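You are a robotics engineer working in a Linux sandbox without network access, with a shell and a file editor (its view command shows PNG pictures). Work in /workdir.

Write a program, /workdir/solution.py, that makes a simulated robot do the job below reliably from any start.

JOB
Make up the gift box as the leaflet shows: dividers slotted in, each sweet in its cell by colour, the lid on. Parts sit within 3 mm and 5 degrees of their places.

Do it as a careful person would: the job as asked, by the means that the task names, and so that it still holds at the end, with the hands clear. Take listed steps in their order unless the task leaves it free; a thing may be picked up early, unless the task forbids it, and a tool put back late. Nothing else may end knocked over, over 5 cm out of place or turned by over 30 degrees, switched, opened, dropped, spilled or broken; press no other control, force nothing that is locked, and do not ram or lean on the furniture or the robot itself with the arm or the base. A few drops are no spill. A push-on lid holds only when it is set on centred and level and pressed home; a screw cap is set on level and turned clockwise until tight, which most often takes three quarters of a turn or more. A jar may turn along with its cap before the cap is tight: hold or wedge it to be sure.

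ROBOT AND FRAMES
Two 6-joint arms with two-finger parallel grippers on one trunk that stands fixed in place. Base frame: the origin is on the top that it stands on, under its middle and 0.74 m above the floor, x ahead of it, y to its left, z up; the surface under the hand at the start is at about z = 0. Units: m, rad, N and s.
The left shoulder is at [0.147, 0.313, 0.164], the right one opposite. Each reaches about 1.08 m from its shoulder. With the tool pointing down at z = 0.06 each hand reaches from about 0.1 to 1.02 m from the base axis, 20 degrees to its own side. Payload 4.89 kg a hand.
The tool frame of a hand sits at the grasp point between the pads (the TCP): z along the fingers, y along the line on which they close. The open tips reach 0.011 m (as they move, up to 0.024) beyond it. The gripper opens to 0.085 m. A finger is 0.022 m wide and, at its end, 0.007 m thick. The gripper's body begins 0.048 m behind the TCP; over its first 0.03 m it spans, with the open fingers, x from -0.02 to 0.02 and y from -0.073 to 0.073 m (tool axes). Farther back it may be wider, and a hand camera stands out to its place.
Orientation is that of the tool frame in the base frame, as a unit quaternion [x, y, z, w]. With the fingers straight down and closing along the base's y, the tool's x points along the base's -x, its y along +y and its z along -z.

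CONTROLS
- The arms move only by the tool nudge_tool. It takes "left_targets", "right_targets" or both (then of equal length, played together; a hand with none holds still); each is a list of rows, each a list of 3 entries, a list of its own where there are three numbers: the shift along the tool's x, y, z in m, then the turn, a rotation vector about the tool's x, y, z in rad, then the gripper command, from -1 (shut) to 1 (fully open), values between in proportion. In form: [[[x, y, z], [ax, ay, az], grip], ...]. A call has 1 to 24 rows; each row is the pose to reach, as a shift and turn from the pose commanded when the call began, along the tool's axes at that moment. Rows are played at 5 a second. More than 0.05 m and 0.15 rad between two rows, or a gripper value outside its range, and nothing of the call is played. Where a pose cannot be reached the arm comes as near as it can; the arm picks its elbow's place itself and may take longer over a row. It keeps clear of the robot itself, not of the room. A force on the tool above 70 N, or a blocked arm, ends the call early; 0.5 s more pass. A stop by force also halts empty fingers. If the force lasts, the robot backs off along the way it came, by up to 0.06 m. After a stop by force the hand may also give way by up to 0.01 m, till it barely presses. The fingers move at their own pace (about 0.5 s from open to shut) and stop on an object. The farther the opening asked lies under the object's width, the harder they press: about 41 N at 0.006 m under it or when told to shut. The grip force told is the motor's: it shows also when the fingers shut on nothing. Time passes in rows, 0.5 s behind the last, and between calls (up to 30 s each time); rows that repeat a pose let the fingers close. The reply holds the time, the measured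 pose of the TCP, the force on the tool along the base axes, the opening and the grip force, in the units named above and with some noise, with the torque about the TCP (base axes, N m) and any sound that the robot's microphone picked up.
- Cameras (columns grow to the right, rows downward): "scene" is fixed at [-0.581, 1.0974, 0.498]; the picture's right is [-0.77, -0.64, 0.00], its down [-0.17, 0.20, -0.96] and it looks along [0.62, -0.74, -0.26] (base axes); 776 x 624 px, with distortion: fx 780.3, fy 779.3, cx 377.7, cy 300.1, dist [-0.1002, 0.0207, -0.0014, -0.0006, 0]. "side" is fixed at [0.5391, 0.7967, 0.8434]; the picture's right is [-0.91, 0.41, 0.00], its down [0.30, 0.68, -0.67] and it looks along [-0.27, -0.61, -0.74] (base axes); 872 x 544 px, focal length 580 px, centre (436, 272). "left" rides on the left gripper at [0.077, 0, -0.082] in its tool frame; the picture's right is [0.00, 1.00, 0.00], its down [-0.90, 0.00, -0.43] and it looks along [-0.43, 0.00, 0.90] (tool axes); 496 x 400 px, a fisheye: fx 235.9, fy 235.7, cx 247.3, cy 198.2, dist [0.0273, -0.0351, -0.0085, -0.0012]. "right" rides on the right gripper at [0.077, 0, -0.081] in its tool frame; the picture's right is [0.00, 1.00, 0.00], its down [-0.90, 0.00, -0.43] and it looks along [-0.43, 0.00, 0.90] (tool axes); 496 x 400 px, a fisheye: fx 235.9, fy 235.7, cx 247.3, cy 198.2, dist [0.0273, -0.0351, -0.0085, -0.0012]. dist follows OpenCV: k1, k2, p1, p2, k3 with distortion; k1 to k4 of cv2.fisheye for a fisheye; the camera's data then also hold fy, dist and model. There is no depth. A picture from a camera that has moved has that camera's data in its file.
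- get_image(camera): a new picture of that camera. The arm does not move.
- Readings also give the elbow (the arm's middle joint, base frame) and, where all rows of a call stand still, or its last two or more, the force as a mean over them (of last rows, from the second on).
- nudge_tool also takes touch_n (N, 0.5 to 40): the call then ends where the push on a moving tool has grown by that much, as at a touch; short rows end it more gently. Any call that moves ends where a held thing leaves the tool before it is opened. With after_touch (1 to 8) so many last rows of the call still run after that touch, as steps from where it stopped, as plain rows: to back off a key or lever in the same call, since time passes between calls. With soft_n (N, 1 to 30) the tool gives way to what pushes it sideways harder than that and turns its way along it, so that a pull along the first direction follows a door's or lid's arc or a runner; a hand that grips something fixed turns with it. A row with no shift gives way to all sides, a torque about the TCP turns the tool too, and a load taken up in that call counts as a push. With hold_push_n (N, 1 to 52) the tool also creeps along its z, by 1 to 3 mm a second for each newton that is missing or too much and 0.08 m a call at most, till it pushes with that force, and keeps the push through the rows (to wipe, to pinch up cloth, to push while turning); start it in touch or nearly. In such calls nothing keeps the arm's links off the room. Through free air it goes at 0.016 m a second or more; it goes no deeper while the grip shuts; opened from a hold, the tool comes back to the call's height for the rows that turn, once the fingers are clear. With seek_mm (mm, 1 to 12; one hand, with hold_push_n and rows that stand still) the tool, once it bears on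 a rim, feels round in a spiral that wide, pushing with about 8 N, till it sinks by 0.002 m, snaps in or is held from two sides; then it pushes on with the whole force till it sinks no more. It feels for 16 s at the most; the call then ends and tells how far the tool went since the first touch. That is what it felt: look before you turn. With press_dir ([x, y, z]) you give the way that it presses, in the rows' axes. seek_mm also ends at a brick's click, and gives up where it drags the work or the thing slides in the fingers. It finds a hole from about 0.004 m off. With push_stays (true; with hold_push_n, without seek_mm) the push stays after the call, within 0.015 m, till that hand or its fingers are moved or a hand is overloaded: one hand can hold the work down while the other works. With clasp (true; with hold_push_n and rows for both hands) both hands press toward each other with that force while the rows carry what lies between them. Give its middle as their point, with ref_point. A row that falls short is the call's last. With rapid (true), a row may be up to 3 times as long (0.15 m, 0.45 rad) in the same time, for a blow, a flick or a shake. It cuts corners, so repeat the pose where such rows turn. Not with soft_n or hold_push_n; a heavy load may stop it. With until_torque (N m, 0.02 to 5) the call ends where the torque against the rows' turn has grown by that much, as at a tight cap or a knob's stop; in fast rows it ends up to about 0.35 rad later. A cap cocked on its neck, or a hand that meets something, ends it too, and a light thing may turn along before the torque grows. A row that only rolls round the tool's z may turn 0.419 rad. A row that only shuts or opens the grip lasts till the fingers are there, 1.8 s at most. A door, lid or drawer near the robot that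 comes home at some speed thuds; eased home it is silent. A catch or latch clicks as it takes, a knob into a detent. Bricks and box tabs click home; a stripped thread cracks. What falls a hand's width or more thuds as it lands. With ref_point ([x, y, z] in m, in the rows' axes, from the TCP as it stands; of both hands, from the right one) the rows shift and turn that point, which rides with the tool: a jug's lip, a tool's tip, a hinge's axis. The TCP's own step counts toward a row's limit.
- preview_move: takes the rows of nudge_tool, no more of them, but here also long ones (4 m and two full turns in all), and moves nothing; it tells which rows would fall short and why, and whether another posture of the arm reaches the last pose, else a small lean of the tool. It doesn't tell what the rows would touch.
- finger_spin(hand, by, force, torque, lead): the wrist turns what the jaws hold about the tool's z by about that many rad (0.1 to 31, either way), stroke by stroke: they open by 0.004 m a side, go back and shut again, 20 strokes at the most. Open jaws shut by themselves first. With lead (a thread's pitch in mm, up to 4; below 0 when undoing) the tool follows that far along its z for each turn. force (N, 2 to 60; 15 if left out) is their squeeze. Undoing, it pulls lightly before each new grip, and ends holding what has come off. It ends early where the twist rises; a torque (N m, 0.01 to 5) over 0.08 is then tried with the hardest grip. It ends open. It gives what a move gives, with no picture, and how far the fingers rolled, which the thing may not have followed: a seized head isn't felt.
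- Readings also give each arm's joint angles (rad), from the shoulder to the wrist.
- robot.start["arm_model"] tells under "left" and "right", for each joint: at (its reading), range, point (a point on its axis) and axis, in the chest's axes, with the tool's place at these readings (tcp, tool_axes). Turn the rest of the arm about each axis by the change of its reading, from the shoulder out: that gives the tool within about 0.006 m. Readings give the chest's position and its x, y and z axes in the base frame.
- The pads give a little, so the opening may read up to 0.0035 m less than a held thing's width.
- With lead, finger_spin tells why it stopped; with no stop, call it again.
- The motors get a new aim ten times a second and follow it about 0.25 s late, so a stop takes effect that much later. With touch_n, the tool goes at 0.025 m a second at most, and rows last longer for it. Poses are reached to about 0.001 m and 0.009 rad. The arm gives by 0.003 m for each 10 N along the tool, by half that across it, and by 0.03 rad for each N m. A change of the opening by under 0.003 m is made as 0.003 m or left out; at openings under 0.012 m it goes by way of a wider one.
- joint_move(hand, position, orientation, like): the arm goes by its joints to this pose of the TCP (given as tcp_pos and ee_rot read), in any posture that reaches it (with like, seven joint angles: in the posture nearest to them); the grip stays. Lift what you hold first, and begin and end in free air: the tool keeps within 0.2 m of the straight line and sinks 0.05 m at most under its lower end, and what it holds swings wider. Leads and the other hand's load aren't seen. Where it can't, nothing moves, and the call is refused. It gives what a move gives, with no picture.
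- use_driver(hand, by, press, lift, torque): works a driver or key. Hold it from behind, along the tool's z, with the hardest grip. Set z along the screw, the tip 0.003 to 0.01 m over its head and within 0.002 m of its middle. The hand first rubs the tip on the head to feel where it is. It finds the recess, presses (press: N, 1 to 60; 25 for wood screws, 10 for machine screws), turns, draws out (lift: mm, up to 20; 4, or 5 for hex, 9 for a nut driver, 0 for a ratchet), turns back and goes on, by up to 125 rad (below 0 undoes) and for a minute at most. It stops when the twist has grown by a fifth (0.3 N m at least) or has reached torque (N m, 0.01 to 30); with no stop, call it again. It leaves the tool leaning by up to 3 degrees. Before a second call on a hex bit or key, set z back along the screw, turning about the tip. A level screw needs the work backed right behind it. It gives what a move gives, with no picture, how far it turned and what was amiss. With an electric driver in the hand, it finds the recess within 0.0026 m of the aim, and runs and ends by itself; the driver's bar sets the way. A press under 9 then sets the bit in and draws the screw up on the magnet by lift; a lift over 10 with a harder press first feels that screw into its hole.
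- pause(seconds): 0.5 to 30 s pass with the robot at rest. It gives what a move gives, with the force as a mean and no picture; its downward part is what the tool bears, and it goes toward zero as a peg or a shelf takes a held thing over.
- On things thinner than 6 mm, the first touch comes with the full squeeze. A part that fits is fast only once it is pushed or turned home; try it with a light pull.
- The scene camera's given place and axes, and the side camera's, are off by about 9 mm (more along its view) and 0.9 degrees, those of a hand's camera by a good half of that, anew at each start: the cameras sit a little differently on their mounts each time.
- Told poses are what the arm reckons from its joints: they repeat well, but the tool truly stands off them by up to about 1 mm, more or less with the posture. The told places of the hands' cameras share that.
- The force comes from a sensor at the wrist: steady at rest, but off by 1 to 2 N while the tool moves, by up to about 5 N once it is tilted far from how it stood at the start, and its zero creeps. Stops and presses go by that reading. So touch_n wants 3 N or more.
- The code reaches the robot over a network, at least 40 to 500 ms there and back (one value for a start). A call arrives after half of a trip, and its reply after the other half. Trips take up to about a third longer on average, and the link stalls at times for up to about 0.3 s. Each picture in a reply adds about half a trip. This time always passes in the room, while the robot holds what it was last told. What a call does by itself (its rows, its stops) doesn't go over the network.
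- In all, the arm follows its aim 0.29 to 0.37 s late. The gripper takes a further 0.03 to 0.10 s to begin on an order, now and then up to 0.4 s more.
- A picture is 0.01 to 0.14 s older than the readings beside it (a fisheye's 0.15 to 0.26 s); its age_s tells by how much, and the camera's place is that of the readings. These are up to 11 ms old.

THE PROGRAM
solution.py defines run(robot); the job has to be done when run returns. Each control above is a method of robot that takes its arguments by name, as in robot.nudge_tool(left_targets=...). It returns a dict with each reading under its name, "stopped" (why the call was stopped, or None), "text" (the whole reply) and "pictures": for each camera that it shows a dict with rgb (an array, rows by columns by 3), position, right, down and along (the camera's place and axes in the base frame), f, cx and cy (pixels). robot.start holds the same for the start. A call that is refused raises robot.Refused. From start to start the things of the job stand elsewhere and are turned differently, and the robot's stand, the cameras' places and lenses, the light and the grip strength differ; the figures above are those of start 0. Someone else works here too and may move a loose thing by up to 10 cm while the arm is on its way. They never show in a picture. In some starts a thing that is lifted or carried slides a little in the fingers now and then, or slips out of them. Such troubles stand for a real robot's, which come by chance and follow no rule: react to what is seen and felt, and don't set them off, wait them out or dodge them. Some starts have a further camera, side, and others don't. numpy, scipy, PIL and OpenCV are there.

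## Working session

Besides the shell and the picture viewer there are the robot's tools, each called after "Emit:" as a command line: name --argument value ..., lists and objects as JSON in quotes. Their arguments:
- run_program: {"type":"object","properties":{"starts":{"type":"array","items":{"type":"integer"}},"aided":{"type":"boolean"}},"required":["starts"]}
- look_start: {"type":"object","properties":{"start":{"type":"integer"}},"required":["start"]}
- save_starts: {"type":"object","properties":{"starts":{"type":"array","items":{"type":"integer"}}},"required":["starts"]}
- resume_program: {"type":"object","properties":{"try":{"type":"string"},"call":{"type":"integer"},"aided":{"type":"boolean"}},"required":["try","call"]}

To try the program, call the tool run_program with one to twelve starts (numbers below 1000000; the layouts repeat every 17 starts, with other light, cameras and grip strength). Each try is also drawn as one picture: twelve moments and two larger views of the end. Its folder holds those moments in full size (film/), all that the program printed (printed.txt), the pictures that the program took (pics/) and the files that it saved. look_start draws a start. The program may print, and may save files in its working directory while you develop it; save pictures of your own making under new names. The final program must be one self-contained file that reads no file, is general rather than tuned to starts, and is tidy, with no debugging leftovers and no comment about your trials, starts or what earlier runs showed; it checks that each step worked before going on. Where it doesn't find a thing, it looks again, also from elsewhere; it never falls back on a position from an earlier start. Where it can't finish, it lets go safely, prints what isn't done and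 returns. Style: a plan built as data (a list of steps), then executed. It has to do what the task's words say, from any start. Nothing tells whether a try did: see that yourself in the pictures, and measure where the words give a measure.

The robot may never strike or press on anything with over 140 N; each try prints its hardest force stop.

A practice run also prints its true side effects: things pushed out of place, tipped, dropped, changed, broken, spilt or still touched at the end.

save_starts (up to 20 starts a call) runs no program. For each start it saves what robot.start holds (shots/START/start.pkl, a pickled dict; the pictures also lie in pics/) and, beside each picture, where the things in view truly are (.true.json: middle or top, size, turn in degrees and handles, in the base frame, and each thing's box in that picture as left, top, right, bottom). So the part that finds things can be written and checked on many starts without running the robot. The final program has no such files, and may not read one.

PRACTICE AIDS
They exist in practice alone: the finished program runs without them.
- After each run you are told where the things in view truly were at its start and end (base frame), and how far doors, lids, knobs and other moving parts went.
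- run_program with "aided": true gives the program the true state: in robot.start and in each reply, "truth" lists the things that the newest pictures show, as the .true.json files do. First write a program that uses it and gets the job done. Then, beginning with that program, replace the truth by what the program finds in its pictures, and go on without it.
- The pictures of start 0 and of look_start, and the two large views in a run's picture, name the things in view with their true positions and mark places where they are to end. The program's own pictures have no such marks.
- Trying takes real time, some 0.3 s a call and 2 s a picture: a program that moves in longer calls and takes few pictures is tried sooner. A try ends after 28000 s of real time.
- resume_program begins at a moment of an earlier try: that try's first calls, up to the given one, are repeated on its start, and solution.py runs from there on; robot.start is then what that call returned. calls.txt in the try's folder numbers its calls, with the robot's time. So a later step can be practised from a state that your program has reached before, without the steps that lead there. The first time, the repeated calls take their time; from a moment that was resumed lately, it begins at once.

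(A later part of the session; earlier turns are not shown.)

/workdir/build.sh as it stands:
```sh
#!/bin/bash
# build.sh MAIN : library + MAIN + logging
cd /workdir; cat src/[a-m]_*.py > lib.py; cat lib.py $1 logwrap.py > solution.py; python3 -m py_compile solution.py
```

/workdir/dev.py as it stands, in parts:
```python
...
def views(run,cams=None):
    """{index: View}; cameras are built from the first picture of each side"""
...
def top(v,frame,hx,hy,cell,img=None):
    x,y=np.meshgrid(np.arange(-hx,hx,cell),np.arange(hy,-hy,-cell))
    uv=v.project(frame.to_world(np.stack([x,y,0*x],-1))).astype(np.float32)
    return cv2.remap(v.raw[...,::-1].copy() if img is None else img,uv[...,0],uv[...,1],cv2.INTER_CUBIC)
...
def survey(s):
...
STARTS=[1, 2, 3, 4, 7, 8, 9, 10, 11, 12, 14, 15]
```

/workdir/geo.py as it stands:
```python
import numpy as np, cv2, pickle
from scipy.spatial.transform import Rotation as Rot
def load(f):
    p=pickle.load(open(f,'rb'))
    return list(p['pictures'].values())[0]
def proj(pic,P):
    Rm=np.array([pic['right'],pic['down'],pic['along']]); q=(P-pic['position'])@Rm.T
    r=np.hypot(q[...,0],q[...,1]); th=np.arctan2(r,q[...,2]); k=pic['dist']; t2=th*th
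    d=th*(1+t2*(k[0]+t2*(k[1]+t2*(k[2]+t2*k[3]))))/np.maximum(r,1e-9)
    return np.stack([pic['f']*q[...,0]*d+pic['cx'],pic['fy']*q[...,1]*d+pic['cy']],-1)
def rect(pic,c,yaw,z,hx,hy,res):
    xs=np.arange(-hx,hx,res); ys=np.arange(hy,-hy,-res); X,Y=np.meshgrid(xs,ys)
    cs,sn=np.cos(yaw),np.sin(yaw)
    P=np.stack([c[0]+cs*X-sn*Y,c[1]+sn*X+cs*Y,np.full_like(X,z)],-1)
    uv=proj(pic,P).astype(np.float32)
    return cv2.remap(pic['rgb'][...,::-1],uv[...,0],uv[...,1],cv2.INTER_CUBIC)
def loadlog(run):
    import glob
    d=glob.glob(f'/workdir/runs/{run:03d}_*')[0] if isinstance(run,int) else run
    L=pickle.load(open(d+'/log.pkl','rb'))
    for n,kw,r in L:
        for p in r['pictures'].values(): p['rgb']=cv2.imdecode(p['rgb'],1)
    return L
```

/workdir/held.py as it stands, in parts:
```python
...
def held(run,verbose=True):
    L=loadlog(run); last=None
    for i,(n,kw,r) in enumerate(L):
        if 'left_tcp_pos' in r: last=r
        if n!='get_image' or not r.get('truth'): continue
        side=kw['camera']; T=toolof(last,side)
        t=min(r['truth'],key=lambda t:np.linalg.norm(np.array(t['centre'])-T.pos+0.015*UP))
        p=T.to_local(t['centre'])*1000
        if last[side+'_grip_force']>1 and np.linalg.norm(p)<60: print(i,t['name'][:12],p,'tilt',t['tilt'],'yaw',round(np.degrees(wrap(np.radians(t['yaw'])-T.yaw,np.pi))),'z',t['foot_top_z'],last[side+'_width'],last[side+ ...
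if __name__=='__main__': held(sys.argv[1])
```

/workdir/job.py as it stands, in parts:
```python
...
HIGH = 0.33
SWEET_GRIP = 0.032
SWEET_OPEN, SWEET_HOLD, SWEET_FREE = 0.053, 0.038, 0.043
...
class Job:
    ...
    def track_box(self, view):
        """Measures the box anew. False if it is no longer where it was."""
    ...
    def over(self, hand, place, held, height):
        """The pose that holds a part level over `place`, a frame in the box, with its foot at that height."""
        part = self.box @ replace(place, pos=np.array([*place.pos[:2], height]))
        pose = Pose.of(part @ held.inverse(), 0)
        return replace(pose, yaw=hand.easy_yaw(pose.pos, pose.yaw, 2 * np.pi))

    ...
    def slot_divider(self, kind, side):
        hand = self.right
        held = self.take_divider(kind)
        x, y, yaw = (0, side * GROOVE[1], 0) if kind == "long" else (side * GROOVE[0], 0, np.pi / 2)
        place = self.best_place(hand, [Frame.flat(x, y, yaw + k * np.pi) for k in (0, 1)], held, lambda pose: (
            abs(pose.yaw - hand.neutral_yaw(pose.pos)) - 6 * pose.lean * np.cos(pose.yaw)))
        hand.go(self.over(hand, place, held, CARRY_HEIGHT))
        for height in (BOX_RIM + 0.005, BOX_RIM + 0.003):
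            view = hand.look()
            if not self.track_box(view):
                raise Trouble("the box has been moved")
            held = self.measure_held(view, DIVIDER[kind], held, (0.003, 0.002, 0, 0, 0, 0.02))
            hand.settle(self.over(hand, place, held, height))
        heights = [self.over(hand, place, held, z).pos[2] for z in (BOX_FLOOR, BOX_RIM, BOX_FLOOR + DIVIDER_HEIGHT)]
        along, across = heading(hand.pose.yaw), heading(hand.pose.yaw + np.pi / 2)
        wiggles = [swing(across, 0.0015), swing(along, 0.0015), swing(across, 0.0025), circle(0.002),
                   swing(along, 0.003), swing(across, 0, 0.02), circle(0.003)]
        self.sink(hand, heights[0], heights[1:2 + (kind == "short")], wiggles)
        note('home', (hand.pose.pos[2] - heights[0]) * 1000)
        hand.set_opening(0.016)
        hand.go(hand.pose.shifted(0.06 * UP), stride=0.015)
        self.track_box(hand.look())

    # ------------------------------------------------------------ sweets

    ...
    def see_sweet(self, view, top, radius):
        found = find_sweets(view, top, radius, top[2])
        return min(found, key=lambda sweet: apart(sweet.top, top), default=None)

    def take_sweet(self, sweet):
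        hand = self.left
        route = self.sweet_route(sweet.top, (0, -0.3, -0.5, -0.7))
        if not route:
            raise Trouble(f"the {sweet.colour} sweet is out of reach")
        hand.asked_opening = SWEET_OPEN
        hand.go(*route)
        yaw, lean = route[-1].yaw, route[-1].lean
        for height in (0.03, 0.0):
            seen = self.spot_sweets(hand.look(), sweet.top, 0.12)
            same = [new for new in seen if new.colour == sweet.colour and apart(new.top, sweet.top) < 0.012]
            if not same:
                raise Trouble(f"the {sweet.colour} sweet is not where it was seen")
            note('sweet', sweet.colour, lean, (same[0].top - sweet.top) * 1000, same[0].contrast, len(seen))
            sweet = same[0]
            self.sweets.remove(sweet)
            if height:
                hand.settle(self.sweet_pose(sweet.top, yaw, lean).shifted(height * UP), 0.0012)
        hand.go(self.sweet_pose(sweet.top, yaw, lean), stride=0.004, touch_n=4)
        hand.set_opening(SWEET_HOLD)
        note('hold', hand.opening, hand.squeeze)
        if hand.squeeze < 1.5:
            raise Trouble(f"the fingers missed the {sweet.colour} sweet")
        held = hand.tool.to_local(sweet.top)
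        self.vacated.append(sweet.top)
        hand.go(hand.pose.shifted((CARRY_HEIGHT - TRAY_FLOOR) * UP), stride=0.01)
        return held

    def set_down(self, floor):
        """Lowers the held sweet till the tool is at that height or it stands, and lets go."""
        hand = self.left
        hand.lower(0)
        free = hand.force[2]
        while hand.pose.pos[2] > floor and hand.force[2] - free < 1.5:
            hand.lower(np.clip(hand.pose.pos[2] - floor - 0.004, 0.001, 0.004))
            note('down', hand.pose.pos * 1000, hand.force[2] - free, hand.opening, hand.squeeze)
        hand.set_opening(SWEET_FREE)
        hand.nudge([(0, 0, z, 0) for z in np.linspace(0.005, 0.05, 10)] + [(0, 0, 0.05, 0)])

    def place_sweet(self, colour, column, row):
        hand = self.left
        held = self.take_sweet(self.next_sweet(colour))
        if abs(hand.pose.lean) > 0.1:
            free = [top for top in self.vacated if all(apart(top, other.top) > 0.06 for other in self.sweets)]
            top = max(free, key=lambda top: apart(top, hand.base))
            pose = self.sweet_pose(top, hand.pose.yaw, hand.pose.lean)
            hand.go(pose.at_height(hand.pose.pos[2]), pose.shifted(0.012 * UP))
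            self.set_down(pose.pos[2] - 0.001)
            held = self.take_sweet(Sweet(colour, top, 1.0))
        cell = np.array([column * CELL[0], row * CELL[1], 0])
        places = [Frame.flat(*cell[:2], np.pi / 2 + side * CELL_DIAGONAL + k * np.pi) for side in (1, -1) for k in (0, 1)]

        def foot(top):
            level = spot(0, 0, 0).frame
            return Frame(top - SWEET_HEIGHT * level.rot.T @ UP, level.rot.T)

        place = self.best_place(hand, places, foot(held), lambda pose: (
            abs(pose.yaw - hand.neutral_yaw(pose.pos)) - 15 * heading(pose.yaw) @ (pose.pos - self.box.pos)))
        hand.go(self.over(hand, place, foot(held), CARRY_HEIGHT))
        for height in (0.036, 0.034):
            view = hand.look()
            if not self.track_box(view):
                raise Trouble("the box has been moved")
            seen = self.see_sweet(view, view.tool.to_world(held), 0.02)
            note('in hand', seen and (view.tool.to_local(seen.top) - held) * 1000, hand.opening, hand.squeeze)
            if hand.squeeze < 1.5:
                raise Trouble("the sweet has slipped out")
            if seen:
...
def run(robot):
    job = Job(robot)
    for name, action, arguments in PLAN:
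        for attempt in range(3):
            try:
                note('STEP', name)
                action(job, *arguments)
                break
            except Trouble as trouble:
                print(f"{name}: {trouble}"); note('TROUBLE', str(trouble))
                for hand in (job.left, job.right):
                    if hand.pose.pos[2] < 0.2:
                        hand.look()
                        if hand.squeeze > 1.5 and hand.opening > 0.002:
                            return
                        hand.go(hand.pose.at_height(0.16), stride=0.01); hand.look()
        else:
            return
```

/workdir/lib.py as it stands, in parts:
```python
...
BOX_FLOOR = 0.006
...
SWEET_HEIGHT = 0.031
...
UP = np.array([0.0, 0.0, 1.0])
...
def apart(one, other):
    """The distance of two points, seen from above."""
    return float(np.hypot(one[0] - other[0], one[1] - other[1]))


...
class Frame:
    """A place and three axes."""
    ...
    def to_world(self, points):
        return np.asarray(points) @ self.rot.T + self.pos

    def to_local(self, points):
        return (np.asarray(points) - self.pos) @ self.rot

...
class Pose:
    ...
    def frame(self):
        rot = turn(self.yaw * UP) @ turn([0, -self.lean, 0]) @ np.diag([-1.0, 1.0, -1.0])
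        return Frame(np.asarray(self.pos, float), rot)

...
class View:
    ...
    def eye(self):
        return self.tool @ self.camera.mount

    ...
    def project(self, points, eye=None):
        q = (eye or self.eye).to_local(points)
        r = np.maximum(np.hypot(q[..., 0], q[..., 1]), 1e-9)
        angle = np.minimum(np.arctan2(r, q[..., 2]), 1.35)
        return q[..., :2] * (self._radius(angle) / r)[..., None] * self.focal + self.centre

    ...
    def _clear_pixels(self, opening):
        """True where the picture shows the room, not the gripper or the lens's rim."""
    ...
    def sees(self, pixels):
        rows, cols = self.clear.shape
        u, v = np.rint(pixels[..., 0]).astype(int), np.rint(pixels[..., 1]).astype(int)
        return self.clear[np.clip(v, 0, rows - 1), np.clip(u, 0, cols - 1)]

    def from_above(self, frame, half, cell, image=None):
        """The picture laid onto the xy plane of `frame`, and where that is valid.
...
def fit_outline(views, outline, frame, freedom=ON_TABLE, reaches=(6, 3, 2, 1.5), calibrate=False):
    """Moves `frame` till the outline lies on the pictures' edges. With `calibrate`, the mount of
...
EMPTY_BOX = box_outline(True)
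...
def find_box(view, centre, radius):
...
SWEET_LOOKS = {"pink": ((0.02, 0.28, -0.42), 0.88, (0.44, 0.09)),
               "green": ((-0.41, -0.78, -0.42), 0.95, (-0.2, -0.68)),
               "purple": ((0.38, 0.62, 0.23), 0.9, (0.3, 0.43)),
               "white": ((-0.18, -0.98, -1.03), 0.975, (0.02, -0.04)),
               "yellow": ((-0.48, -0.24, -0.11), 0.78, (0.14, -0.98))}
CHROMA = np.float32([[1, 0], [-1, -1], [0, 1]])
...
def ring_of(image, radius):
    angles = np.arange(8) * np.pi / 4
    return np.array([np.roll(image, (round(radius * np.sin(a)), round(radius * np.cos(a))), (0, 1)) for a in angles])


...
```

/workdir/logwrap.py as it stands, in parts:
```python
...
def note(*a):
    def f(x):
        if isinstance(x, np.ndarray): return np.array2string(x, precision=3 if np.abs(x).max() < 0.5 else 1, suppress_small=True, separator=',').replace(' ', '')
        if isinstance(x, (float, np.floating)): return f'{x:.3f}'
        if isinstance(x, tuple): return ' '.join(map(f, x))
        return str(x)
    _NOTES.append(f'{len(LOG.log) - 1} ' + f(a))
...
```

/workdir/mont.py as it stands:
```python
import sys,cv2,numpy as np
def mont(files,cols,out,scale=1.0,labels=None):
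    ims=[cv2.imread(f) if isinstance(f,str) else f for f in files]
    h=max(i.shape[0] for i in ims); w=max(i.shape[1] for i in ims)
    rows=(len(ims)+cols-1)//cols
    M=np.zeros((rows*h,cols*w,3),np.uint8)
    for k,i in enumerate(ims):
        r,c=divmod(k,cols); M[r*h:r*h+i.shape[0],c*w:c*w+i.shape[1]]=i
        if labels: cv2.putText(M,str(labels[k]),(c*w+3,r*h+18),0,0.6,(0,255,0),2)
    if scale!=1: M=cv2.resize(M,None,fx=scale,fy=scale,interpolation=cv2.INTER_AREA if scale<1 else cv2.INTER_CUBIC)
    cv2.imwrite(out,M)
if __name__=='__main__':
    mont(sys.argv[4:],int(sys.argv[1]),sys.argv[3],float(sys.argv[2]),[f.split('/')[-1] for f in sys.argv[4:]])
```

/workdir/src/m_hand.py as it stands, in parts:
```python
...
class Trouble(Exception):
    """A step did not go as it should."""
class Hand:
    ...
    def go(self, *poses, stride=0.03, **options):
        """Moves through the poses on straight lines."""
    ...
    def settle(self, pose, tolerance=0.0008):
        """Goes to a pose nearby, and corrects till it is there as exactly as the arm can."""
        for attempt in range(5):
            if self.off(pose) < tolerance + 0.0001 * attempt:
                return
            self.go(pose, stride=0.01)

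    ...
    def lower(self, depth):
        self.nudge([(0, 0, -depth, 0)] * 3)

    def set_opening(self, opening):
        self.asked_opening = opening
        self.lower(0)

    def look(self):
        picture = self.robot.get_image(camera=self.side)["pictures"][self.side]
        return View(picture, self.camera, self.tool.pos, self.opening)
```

View /workdir/v/a.png

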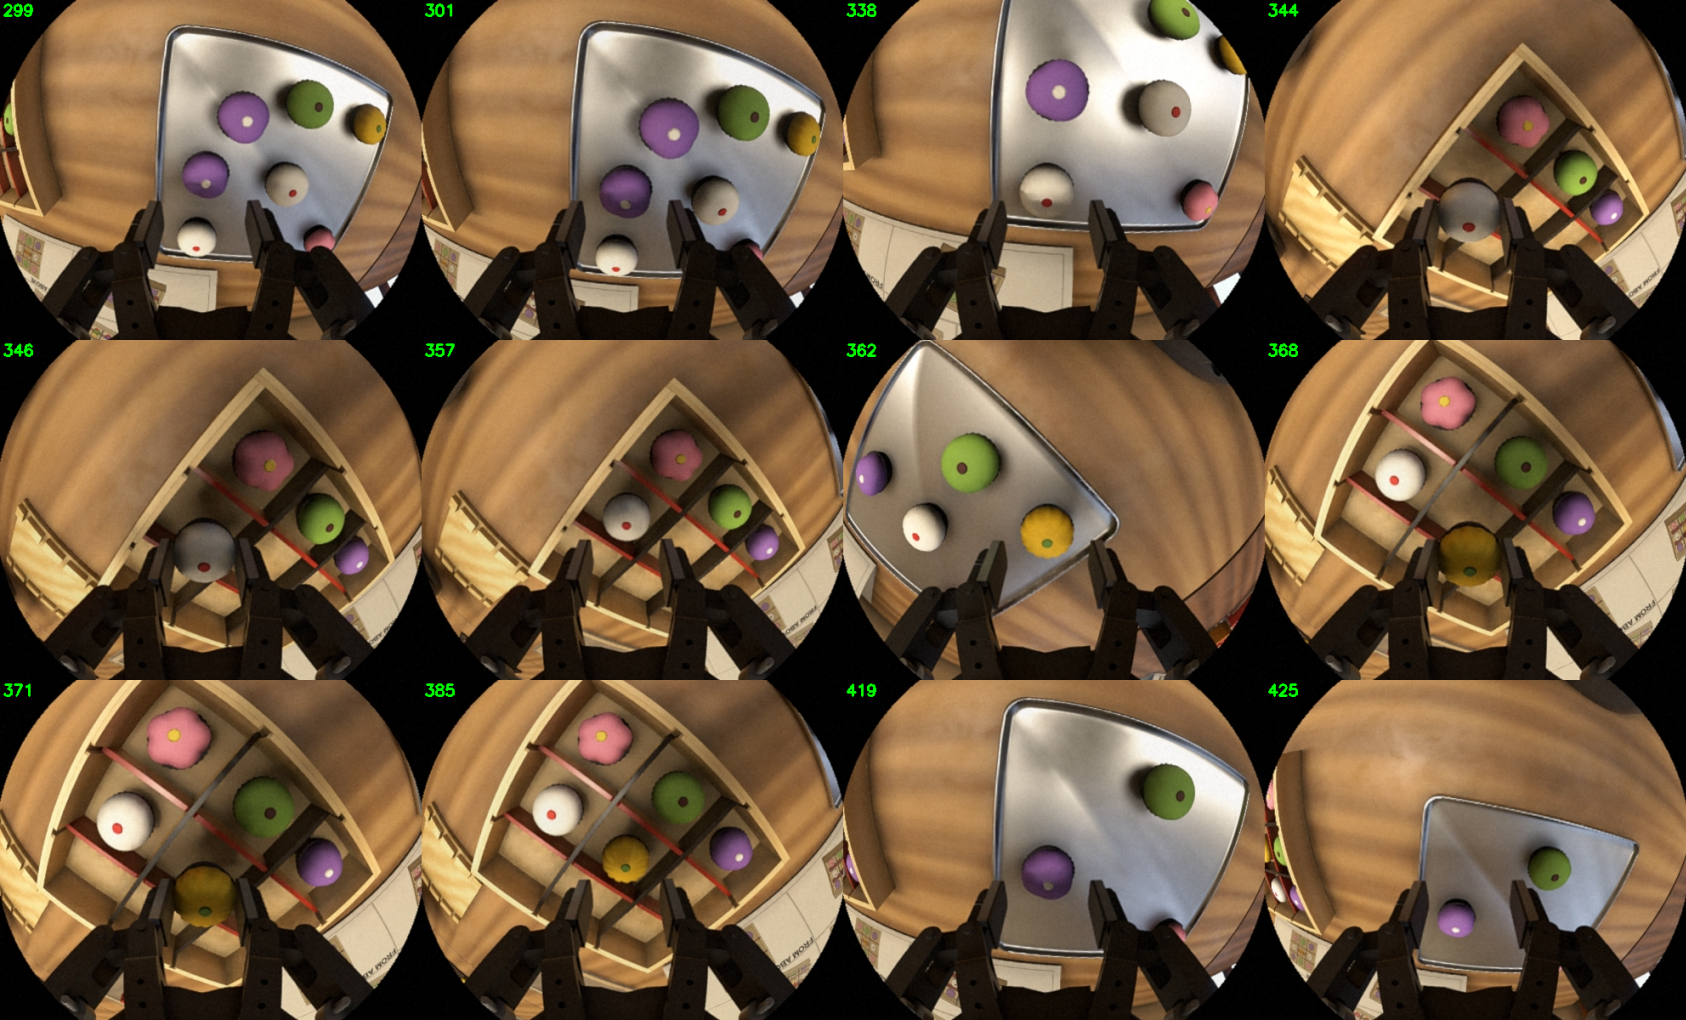

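```bash
cd /workdir && cat >> dev.py <<'E'
def jobviews(run):
    """views of a job run, calibrated from its own calibration pictures"""
    V,cams,L=views(run); notes=open(run+'/notes.txt').read().splitlines()
    for line in notes:
        w=line.split()
        if len(w)>2 and w[1]=='calib' and float(w[2])>0.8:
            k=[i for i in sorted(V) if i<=int(w[0])][-4:]; W=[V[i] for i in k]
            f=find_box(W[2],(0.33,-0.03),0.25)
            if W[0].truth:
                b=[t for t in W[2].truth if 'wooden' in t['name']][0]; box=Frame.flat(*b['centre'][:2],np.radians(b['yaw']))
            else: box=Frame.flat(*f.frame.pos[:2],f.frame.yaw)
            fit_outline(W,EMPTY_BOX,box,reaches=(12,8,4,2.5,2,1.5),calibrate=True); W[0].camera.calibrated=True
    for v in V.values(): v.clear=v._clear_pixels(v.opening)
    return V,L
E
cat > t.py <<'E'
from dev import *
import lib
VS=[]
for s in STARTS:
    W=survey(s); VS+=[(s,W[k]) for k in (-4,-2,-1)]
V,L=jobviews('runs/013_start0'); VS+=[(i,v) for i,v in V.items() if v.side=='left' and i>200]
rows=[]
for s,v in VS:
    for t in v.truth:
        if 'mochi' not in t['name']: continue
        c=t['name'].split()[0]; top_=np.array([*t['centre'][:2],t['foot_top_z'][1]])
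        if not v.sees(v.project(top_+0.006*np.array([[1,0,0],[-1,0,0],[0,1,0],[0,-1,0]]))).all(): continue
        d=top_-v.eye.pos
        if np.hypot(*d[:2])>1.3*abs(d[2]): continue
        flat,_=v.from_above(Frame.flat(*top_[:2],0,top_[2]),0.02,0.001,v.log); flat=cv2.blur(flat,(3,3))
        near=ring_of(flat,7); dough=np.median(near,0)
        way=np.float32(SWEET_LOOKS[c][0]); way=way-0.7*way.mean()
        k=((flat-dough)@way)[17:24,17:24]; r,cc=np.unravel_index(k.argmax(),k.shape); r+=17; cc+=17
        rows.append((s,list(SWEET_LOOKS).index(c),*(flat-dough)[r,cc],*(dough[r,cc]@CHROMA),dough[r,cc].mean(),top_[2],np.linalg.norm(d)))
A=np.array(rows); np.set_printoptions(precision=2,suppress=True,linewidth=200)
for k,c in enumerate(SWEET_LOOKS):
    P=A[A[:,1]==k]; m=P[:,2:5].mean(1,keepdims=True); Q=np.c_[m,P[:,2:5]-m,P[:,5:8]]
    print(c,len(P)); print(np.percentile(Q,[0,3,50,97,100],axis=0))
E
python3 t.py
```

```text
pink 85
[[-0.14 -0.    0.   -0.6   0.   -0.03  4.2 ]
 [-0.12  0.    0.19 -0.58  0.16 -0.01  4.56]
 [-0.05  0.07  0.35 -0.41  0.44  0.06  5.16]
 [-0.    0.13  0.46 -0.19  0.56  0.15  5.48]
 [ 0.05  0.14  0.47 -0.    0.57  0.15  5.57]]
green 110
[[-0.73  0.06 -0.43 -0.12 -0.26 -0.89  4.16]
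 [-0.72  0.09 -0.4  -0.05 -0.24 -0.87  4.26]
 [-0.58  0.14 -0.29  0.15 -0.18 -0.74  4.89]
 [-0.36  0.22 -0.11  0.22 -0.03 -0.42  5.38]
 [-0.28  0.23 -0.07  0.24  0.   -0.32  5.46]]
purple 112
[[ 0.   -0.09  0.   -0.32  0.    0.    4.09]
 [ 0.05 -0.08  0.09 -0.3   0.12  0.15  4.13]
 [ 0.45 -0.03  0.25 -0.22  0.33  0.41  5.04]
 [ 0.55  0.01  0.3  -0.05  0.41  0.51  5.52]
 [ 0.58  0.01  0.31 -0.    0.43  0.54  5.57]]
white 106
[[-1.15  0.05 -0.36 -0.47 -0.02 -0.18  4.33]
 [-1.08  0.23 -0.35 -0.44 -0.01 -0.16  4.74]
 [-0.78  0.6  -0.27 -0.34  0.03 -0.07  5.47]
 [-0.31  0.75 -0.07 -0.15  0.11 -0.    5.57]
 [-0.09  0.82 -0.01 -0.04  0.13  0.    5.57]]
yellow 40
[[-0.37 -0.45 -0.04 -0.07  0.   -1.42  3.86]
 [-0.33 -0.45 -0.04 -0.01  0.   -1.4   4.  ]
 [-0.28 -0.25  0.03  0.21  0.17 -1.08  5.06]
 [-0.02 -0.02  0.07  0.47  0.3  -0.44  5.42]
 [ 0.04 -0.    0.08  0.49  0.32 -0.35  5.45]]
```

```bash
cd /workdir && cat > src/d_sweets.py <<'E'


# Each sweet has a dot on its top. Per colour, in log colour: the dot against the dough,
# and the dough's red and blue against its green. Brightness counts little, as shadows change it.
SWEET_LOOKS = {"pink": ((0.06, 0.34, -0.42), (0.44, 0.06)),
               "green": ((0.0, -0.43, 0.0), (-0.18, -0.74)),
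               "purple": ((0.08, 0.36, -0.11), (0.33, 0.41)),
               "white": ((0.41, -0.46, -0.53), (0.03, -0.07)),
               "yellow": ((-0.32, -0.04, 0.14), (0.17, -1.08))}
SHADE_PROOF = np.float32(np.eye(3) - 0.25)
CHROMA = np.float32([[1, 0], [-1, -1], [0, 1]])


@dataclass(eq=False)
class Sweet:
    colour: str
    top: np.ndarray
    contrast: float


def off_tint(chroma, tint):
    """How far a colour is from the tint, which may be paler or deeper."""
    depth = np.clip(chroma @ tint / np.dot(tint, tint), 0.4, 1.35)
    return np.linalg.norm(chroma - depth[..., None] * tint, axis=-1)


def ring_of(image, radius):
    angles = np.arange(8) * np.pi / 4
    return np.array([np.roll(image, (round(radius * np.sin(a)), round(radius * np.cos(a))), (0, 1)) for a in angles])


def dot_middle(view, rough, way):
    flat, _ = view.from_above(Frame.flat(*rough[:2], 0, rough[2]), 0.0065, 0.00025, view.log)
    ticks = (np.arange(len(flat)) - len(flat) // 2) * 0.00025
    x, y = np.meshgrid(ticks, ticks)
    level, reach = flat @ SHADE_PROOF @ way, np.hypot(x, y)
    low, high = np.median(level[reach > 0.006]), np.median(level[reach < 0.002])
    weight = np.clip(3 * (level - low) / max(high - low, 0.05) - 1, 0, 1) * (reach < 0.006) + 1e-6
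    return rough + np.array([(weight * x).sum(), (weight * y).sum(), 0]) / weight.sum()


def find_sweets(view, centre, radius, z):
    """The upright sweets whose tops are at about height z, the clearest first."""
    plane = Frame.flat(*centre[:2], 0, z)
    flat, seen = view.from_above(plane, radius + 0.015, 0.001, view.log)
    flat = cv2.blur(flat, (3, 3)) @ SHADE_PROOF
    seen = cv2.erode(seen.astype(np.uint8), np.ones((11, 11))) > 0
    near = ring_of(flat, 7)
    dough = np.median(near, 0)
    chroma = dough @ CHROMA
    even = np.sort(np.linalg.norm(ring_of(flat, 12) @ CHROMA - chroma, axis=-1), 0)[4] < EV
    found = []
    for colour, (mark, tint) in SWEET_LOOKS.items():
        way = np.float32(mark / np.dot(mark, mark))
        contrast = flat @ way - (near @ way).max(0)
        peaks = (contrast > 0.3) & (contrast == cv2.dilate(contrast, np.ones((11, 11))))
        for row, col in np.argwhere(peaks & seen & even & (off_tint(chroma, tint) < OT)):
            change = flat[row, col] - dough[row, col]
            rough = plane.to_world([(col - len(flat) // 2) * 0.001, (row - len(flat) // 2) * 0.001, 0])
            if change @ way > CS * np.linalg.norm(change) * np.linalg.norm(way) and apart(rough, centre) < radius:
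                found.append(Sweet(colour, dot_middle(view, rough, way), contrast[row, col]))
                found[-1].f=(change @ way/np.linalg.norm(change) / np.linalg.norm(way), off_tint(chroma[row,col], tint), np.sort(np.linalg.norm(ring_of(flat, 12)[:,row,col] @ CHROMA - chroma[row,col], axis=-1), 0)[4])
    sweets = []
    for sweet in sorted(found, key=lambda sweet: -sweet.contrast):
        if all(apart(sweet.top, other.top) > 0.03 for other in sweets):
            sweets.append(sweet)
    return sweets
EV,OT,CS=0.3,0.25,0.75
E
./build.sh job.py; cat > t.py <<'E'
from dev import *
VS=[]
for s in STARTS:
    W=survey(s); VS+=[(s,W[k]) for k in (-4,-2,-1)]
V,L=jobviews('runs/013_start0'); VS+=[(i,v) for i,v in V.items() if v.side=='left' and i>200]
P=[];N=[]
for s,v in VS:
    T=[t for t in v.truth if 'mochi' in t['name']]
    F=find_sweets(v,v.eye.pos,0.25,0.036)
    for t in T:
        if t['foot_top_z'][0]>0.01: F=find_sweets(v,t['centre'],0.02,t['foot_top_z'][1])+[f for f in F if apart(f.top,t['centre'])>0.08]
    for f in F:
        d=[apart(t['centre'],f.top) for t in T]+[1]; j=int(np.argmin(d))
        (P if d[j]<0.007 and T[j]['name'].startswith(f.colour) else N).append((s,list(SWEET_LOOKS).index(f.colour),d[j],f.contrast,*f.f,*f.top[:2]))
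    for t in T:
        top_=np.array([*t['centre'][:2],t['foot_top_z'][1]]); d=top_-v.eye.pos
        if not v.sees(v.project(top_+0.008*np.array([[1,1,0],[-1,-1,0],[-1,1,0],[1,-1,0]]))).all() or np.hypot(*d[:2])>1.3*abs(d[2]): continue
        if not any(apart(f.top,top_)<0.007 for f in F): print('miss',s,t['name'][:6],top_[2],end='; ')
np.set_printoptions(precision=2,suppress=True,linewidth=200)
P=np.array(P); print()
for k in range(5): print(k,(P[:,1]==k).sum()); print(np.percentile(P[P[:,1]==k][:,3:7],[0,3,97,100],axis=0).T.ravel())
print(np.array(N))
E
python3 t.py
```

```text
miss 2 yellow 0.035; miss 10 yellow 0.035; miss 10 yellow 0.035; miss 11 pink m 0.035; miss 11 purple 0.035; miss 11 white  0.035; miss 11 yellow 0.035; miss 11 white  0.035; miss 11 purple 0.035; miss 11 green  0.035; miss 11 pink m 0.035; miss 11 purple 0.035; miss 11 white  0.035; miss 11 yellow 0.035; miss 11 purple 0.035; miss 278 pink m 0.037; miss 280 pink m 0.037; miss 315 green  0.037; miss 317 green  0.037; miss 344 pink m 0.037; miss 346 pink m 0.037; miss 368 green  0.037; miss 368 white  0.037; miss 371 green  0.037; miss 371 white  0.037; miss 396 purple 0.037; miss 396 yellow 0.037; miss 398 purple 0.037; miss 398 yellow 0.037; miss 428 green  0.037; 
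0 63
[0.41 0.65 1.3  1.34 0.96 0.99 1.   1.   0.   0.01 0.08 0.11 0.02 0.02 0.1  0.12]
1 107
[0.42 0.53 1.28 1.36 0.78 0.81 1.   1.   0.   0.   0.08 0.1  0.01 0.02 0.1  0.16]
2 113
[0.42 0.63 1.15 1.18 0.87 0.97 1.   1.   0.   0.   0.09 0.09 0.02 0.02 0.17 0.25]
3 107
[0.36 0.59 1.24 1.35 0.99 0.99 1.   1.   0.   0.   0.09 0.12 0.   0.   0.05 0.08]
4 35
[0.35 0.52 1.8  1.83 0.81 0.94 1.   1.   0.   0.   0.09 0.1  0.03 0.04 0.24 0.26]
[[  2.     4.     0.04   0.31   0.9    0.22   0.23   0.22   0.24]
 [  3.     2.     0.     0.93   0.83   0.23   0.03   0.35   0.25]
 [  3.     2.     0.     0.76   0.84   0.22   0.05   0.32   0.18]
 [  4.     2.     0.     0.85   0.84   0.22   0.04   0.38   0.24]
 [  4.     2.     0.     0.71   0.85   0.19   0.05   0.36   0.17]
 [  4.     2.     0.     1.13   0.81   0.25   0.04   0.38   0.24]
 [  8.     2.     0.     1.03   0.83   0.22   0.04   0.33   0.29]
 [  8.     2.     0.     0.84   0.84   0.21   0.05   0.33   0.22]
 [  8.     2.     0.     1.09   0.81   0.25   0.05   0.33   0.29]
 [  9.     2.     0.     0.97   0.83   0.23   0.03   0.33   0.29]
 [  9.     2.     0.     0.79   0.84   0.22   0.05   0.33   0.22]
 [  9.     2.     0.     1.07   0.83   0.24   0.05   0.33   0.29]
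 [ 10.     2.     0.     0.78   0.85   0.19   0.09   0.36   0.33]
 [ 10.     2.     0.     0.71   0.83   0.18   0.09   0.34   0.4 ]
 [ 10.     4.     0.06   0.4    0.92   0.18   0.23   0.4    0.24]
 [ 11.     2.     0.     1.33   0.78   0.25   0.1    0.35   0.25]
 [ 11.     2.     0.     1.11   0.81   0.22   0.08   0.33   0.32]
 [ 11.     1.     0.04   0.35   0.79   0.17   0.18   0.25   0.12]
 [ 12.     2.     0.     0.87   0.83   0.24   0.04   0.38   0.3 ]
 [ 12.     2.     0.     0.76   0.83   0.23   0.05   0.4    0.23]
 [ 12.     2.     0.     1.     0.81   0.24   0.04   0.38   0.3 ]
 [ 14.     2.     0.     0.93   0.83   0.22   0.04   0.34   0.31]
 [ 14.     2.     0.     0.79   0.84   0.21   0.04   0.36   0.24]
 [ 14.     2.     0.     1.08   0.81   0.24   0.03   0.34   0.31]
 [ 15.     4.     0.04   0.39   0.89   0.24   0.12   0.39   0.23]
 [238.     4.     0.05   0.42   0.95   0.2    0.25   0.28   0.29]
 [278.     4.     0.15   0.3    0.92   0.24   0.05   0.39  -0.03]
 [296.     4.     0.15   0.33   0.93   0.25   0.06   0.39  -0.03]
 [299.     4.     0.08   0.57   0.95   0.23   0.19   0.27   0.3 ]
 [301.     4.     0.08   0.55   0.94   0.23   0.19   0.27   0.3 ]
 [302.     4.     0.08   0.57   0.94   0.23   0.2    0.27   0.3 ]
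 [304.     2.     0.     0.5    0.87   0.23   0.14   0.27   0.1 ]
 [307.     4.     0.08   0.58   0.96   0.25   0.2    0.27   0.29]
 [309.     4.     0.08   0.59   0.94   0.23   0.21   0.27   0.29]
 [357.     4.     0.03   0.64   0.78   0.03   0.28   0.31   0.11]
 [368.     4.     0.04   0.32   0.76   0.18   0.13   0.36   0.14]
 [388.     4.     0.1    0.36   0.95   0.24   0.23   0.27   0.31]
 [388.     1.     0.08   0.3    0.81   0.2    0.24   0.46   0.31]
 [398.     3.     0.03   0.4    0.75   0.24   0.13   0.31   0.06]
 [414.     2.     0.     0.96   0.84   0.25   0.11   0.27   0.1 ]
 [419.     4.     0.11   0.58   0.92   0.24   0.23   0.27   0.3 ]
 [420.     4.     0.11   0.58   0.93   0.25   0.23   0.27   0.3 ]
 [422.     4.     0.11   0.45   0.97   0.24   0.16   0.27   0.29]
 [422.     4.     0.09   0.32   0.91   0.2    0.19   0.47   0.3 ]
 [431.     4.     0.11   0.52   0.96   0.23   0.2    0.27   0.3 ]
 [433.     4.     0.11   0.55   0.96   0.21   0.22   0.27   0.3 ]
 [436.     4.     0.09   0.38   0.91   0.2    0.21   0.47   0.3 ]]
```

```bash
cd /workdir && sed -i 's/^EV,OT,CS=.*/EV,OT,CS=0.25,0.14,0.8/' src/d_sweets.py && ./build.sh job.py && python3 t.py | cut -c1-900 && python3 - <<'E'
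p='/workdir/src/d_sweets.py'; s=open(p).read()
s=s.replace('EV,OT,CS=0.25,0.14,0.8\n','').replace('< EV','< 0.25').replace('< OT','< 0.14').replace('> CS','> 0.8')
s='\n'.join(l for l in s.split('\n') if 'found[-1].f=' not in l)
open(p,'w').write(s)
p='/workdir/job.py'; s=open(p).read()
s=s.replace('SWEET_GRIP = 0.032','SWEET_GRIP = 0.03')
s=s.replace('''    def set_down(self, floor):
        """Lowers the held sweet till the tool is at that height or it stands, and lets go."""
        hand = self.left
        hand.lower(0)
        free = hand.force[2]
        while hand.pose.pos[2] > floor and hand.force[2] - free < 1.5:
            hand.lower(np.clip(hand.pose.pos[2] - floor - 0.004, 0.001, 0.004))
            note('down', hand.pose.pos * 1000, hand.force[2] - free, hand.opening, hand.squeeze)
        hand.set_opening(SWEET_FREE)
''','''    def set_down(self, floor):
        """Lowers the held sweet till the tool is at that height or it stands."""
        hand = self.left
        hand.lower(0)
        free = hand.force[2]
        while hand.pose.pos[2] > floor and hand.force[2] - free < 1.5:
            hand.lower(np.clip((hand.pose.pos[2] - floor) / 3, 0.001, 0.004))
            note('down', hand.pose.pos * 1000, hand.force[2] - free, hand.opening, hand.squeeze)

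    def let_go(self):
        hand = self.left
        hand.set_opening(SWEET_FREE)
''')
s=s.replace('''            self.set_down(pose.pos[2] - 0.001)
''','''            self.set_down(pose.pos[2] - 0.001)
            self.let_go()
''')
a=s.index('        for height in (0.036, 0.034):'); b=s.index("        view = hand.look()\n        self.track_box(view)\n        top =")
s=s[:a]+'''        view = hand.look()
        if not self.track_box(view):
            raise Trouble("the box has been moved")
        seen = self.see_sweet(view, view.tool.to_world(held), 0.02)
        note('in hand', seen and (view.tool.to_local(seen.top) - held) * 1000, hand.opening, hand.squeeze)
        if hand.squeeze < 0.8 and not seen:
            raise Trouble("the sweet has slipped out")
        hand.settle(self.over(hand, place, foot(held), 0.036), 0.001)
        hand.go(self.over(hand, place, foot(held), 0.019), stride=0.003, touch_n=3)
        self.set_down(self.over(hand, place, foot(held), BOX_FLOOR - 0.001).pos[2])
        view = hand.look()
        top = self.box.to_world(cell + (BOX_FLOOR + SWEET_HEIGHT) * UP)
        seen = self.see_sweet(view, top, 0.02)
        note('standing', seen and (self.box.to_local(seen.top) - cell) * 1000, hand.pose.pos[2])
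        self.let_go()
'''+s[b:]
s=s.replace('''        if hand.squeeze < 1.5:
            raise Trouble(f"the fingers missed''','''        if hand.squeeze < 0.8:
            raise Trouble(f"the fingers missed''')
s=s.replace('''                        if hand.squeeze > 1.5 and hand.opening > 0.002:
                            return
''','''                        if hand.squeeze > 0.8 and hand.opening > 0.002:
                            return
''')
open(p,'w').write(s)
E
./build.sh job.py
```

```text
miss 2 yellow 0.035; miss 10 yellow 0.035; miss 10 yellow 0.035; miss 11 pink m 0.035; miss 11 purple 0.035; miss 11 white  0.035; miss 11 yellow 0.035; miss 11 white  0.035; miss 11 purple 0.035; miss 11 green  0.035; miss 11 pink m 0.035; miss 11 purple 0.035; miss 11 white  0.035; miss 11 yellow 0.035; miss 11 purple 0.035; miss 229 green  0.035; miss 232 yellow 0.035; miss 278 pink m 0.037; miss 280 pink m 0.037; miss 304 green  0.037; miss 315 green  0.037; miss 317 green  0.037; miss 344 pink m 0.037; miss 346 pink m 0.037; miss 368 green  0.037; miss 368 white  0.037; miss 371 green  0.037; miss 371 white  0.037; miss 396 purple 0.037; miss 396 yellow 0.037; miss 398 purple 0.037; miss 398 yellow 0.037; miss 428 green  0.037; 
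0 86
[0.41 0.53 1.3  1.34 0.96 0.99 1.   1.   0.   0.01 0.08 0.11 0.02 0.02 0.11 0.14]
1 105
[0.42 0.53 1.28 1.36 0.81 0.86 1.   1.   0.   0.   0.08 0.1  0.01 0.02 0.1  0.16]
2 113
[0.42 0.63 1.15 1.18 0.87 0.97 1.   1.   0.   0.   0.09 0.09 0.02 0.02 0.17 0.25]
3 107
[0.36 0.59 1.24 1.35 0.99 0.99 1.   1.   0.   0.   0.09 0.12 0.   0.   0.05 0.08]
4 34
[0.35 0.52 1.81 1.83 0.81 0.94 1.   1.   0.   0.   0.09 0.1  0.03 0.04 0.21 0.24]
[]
```

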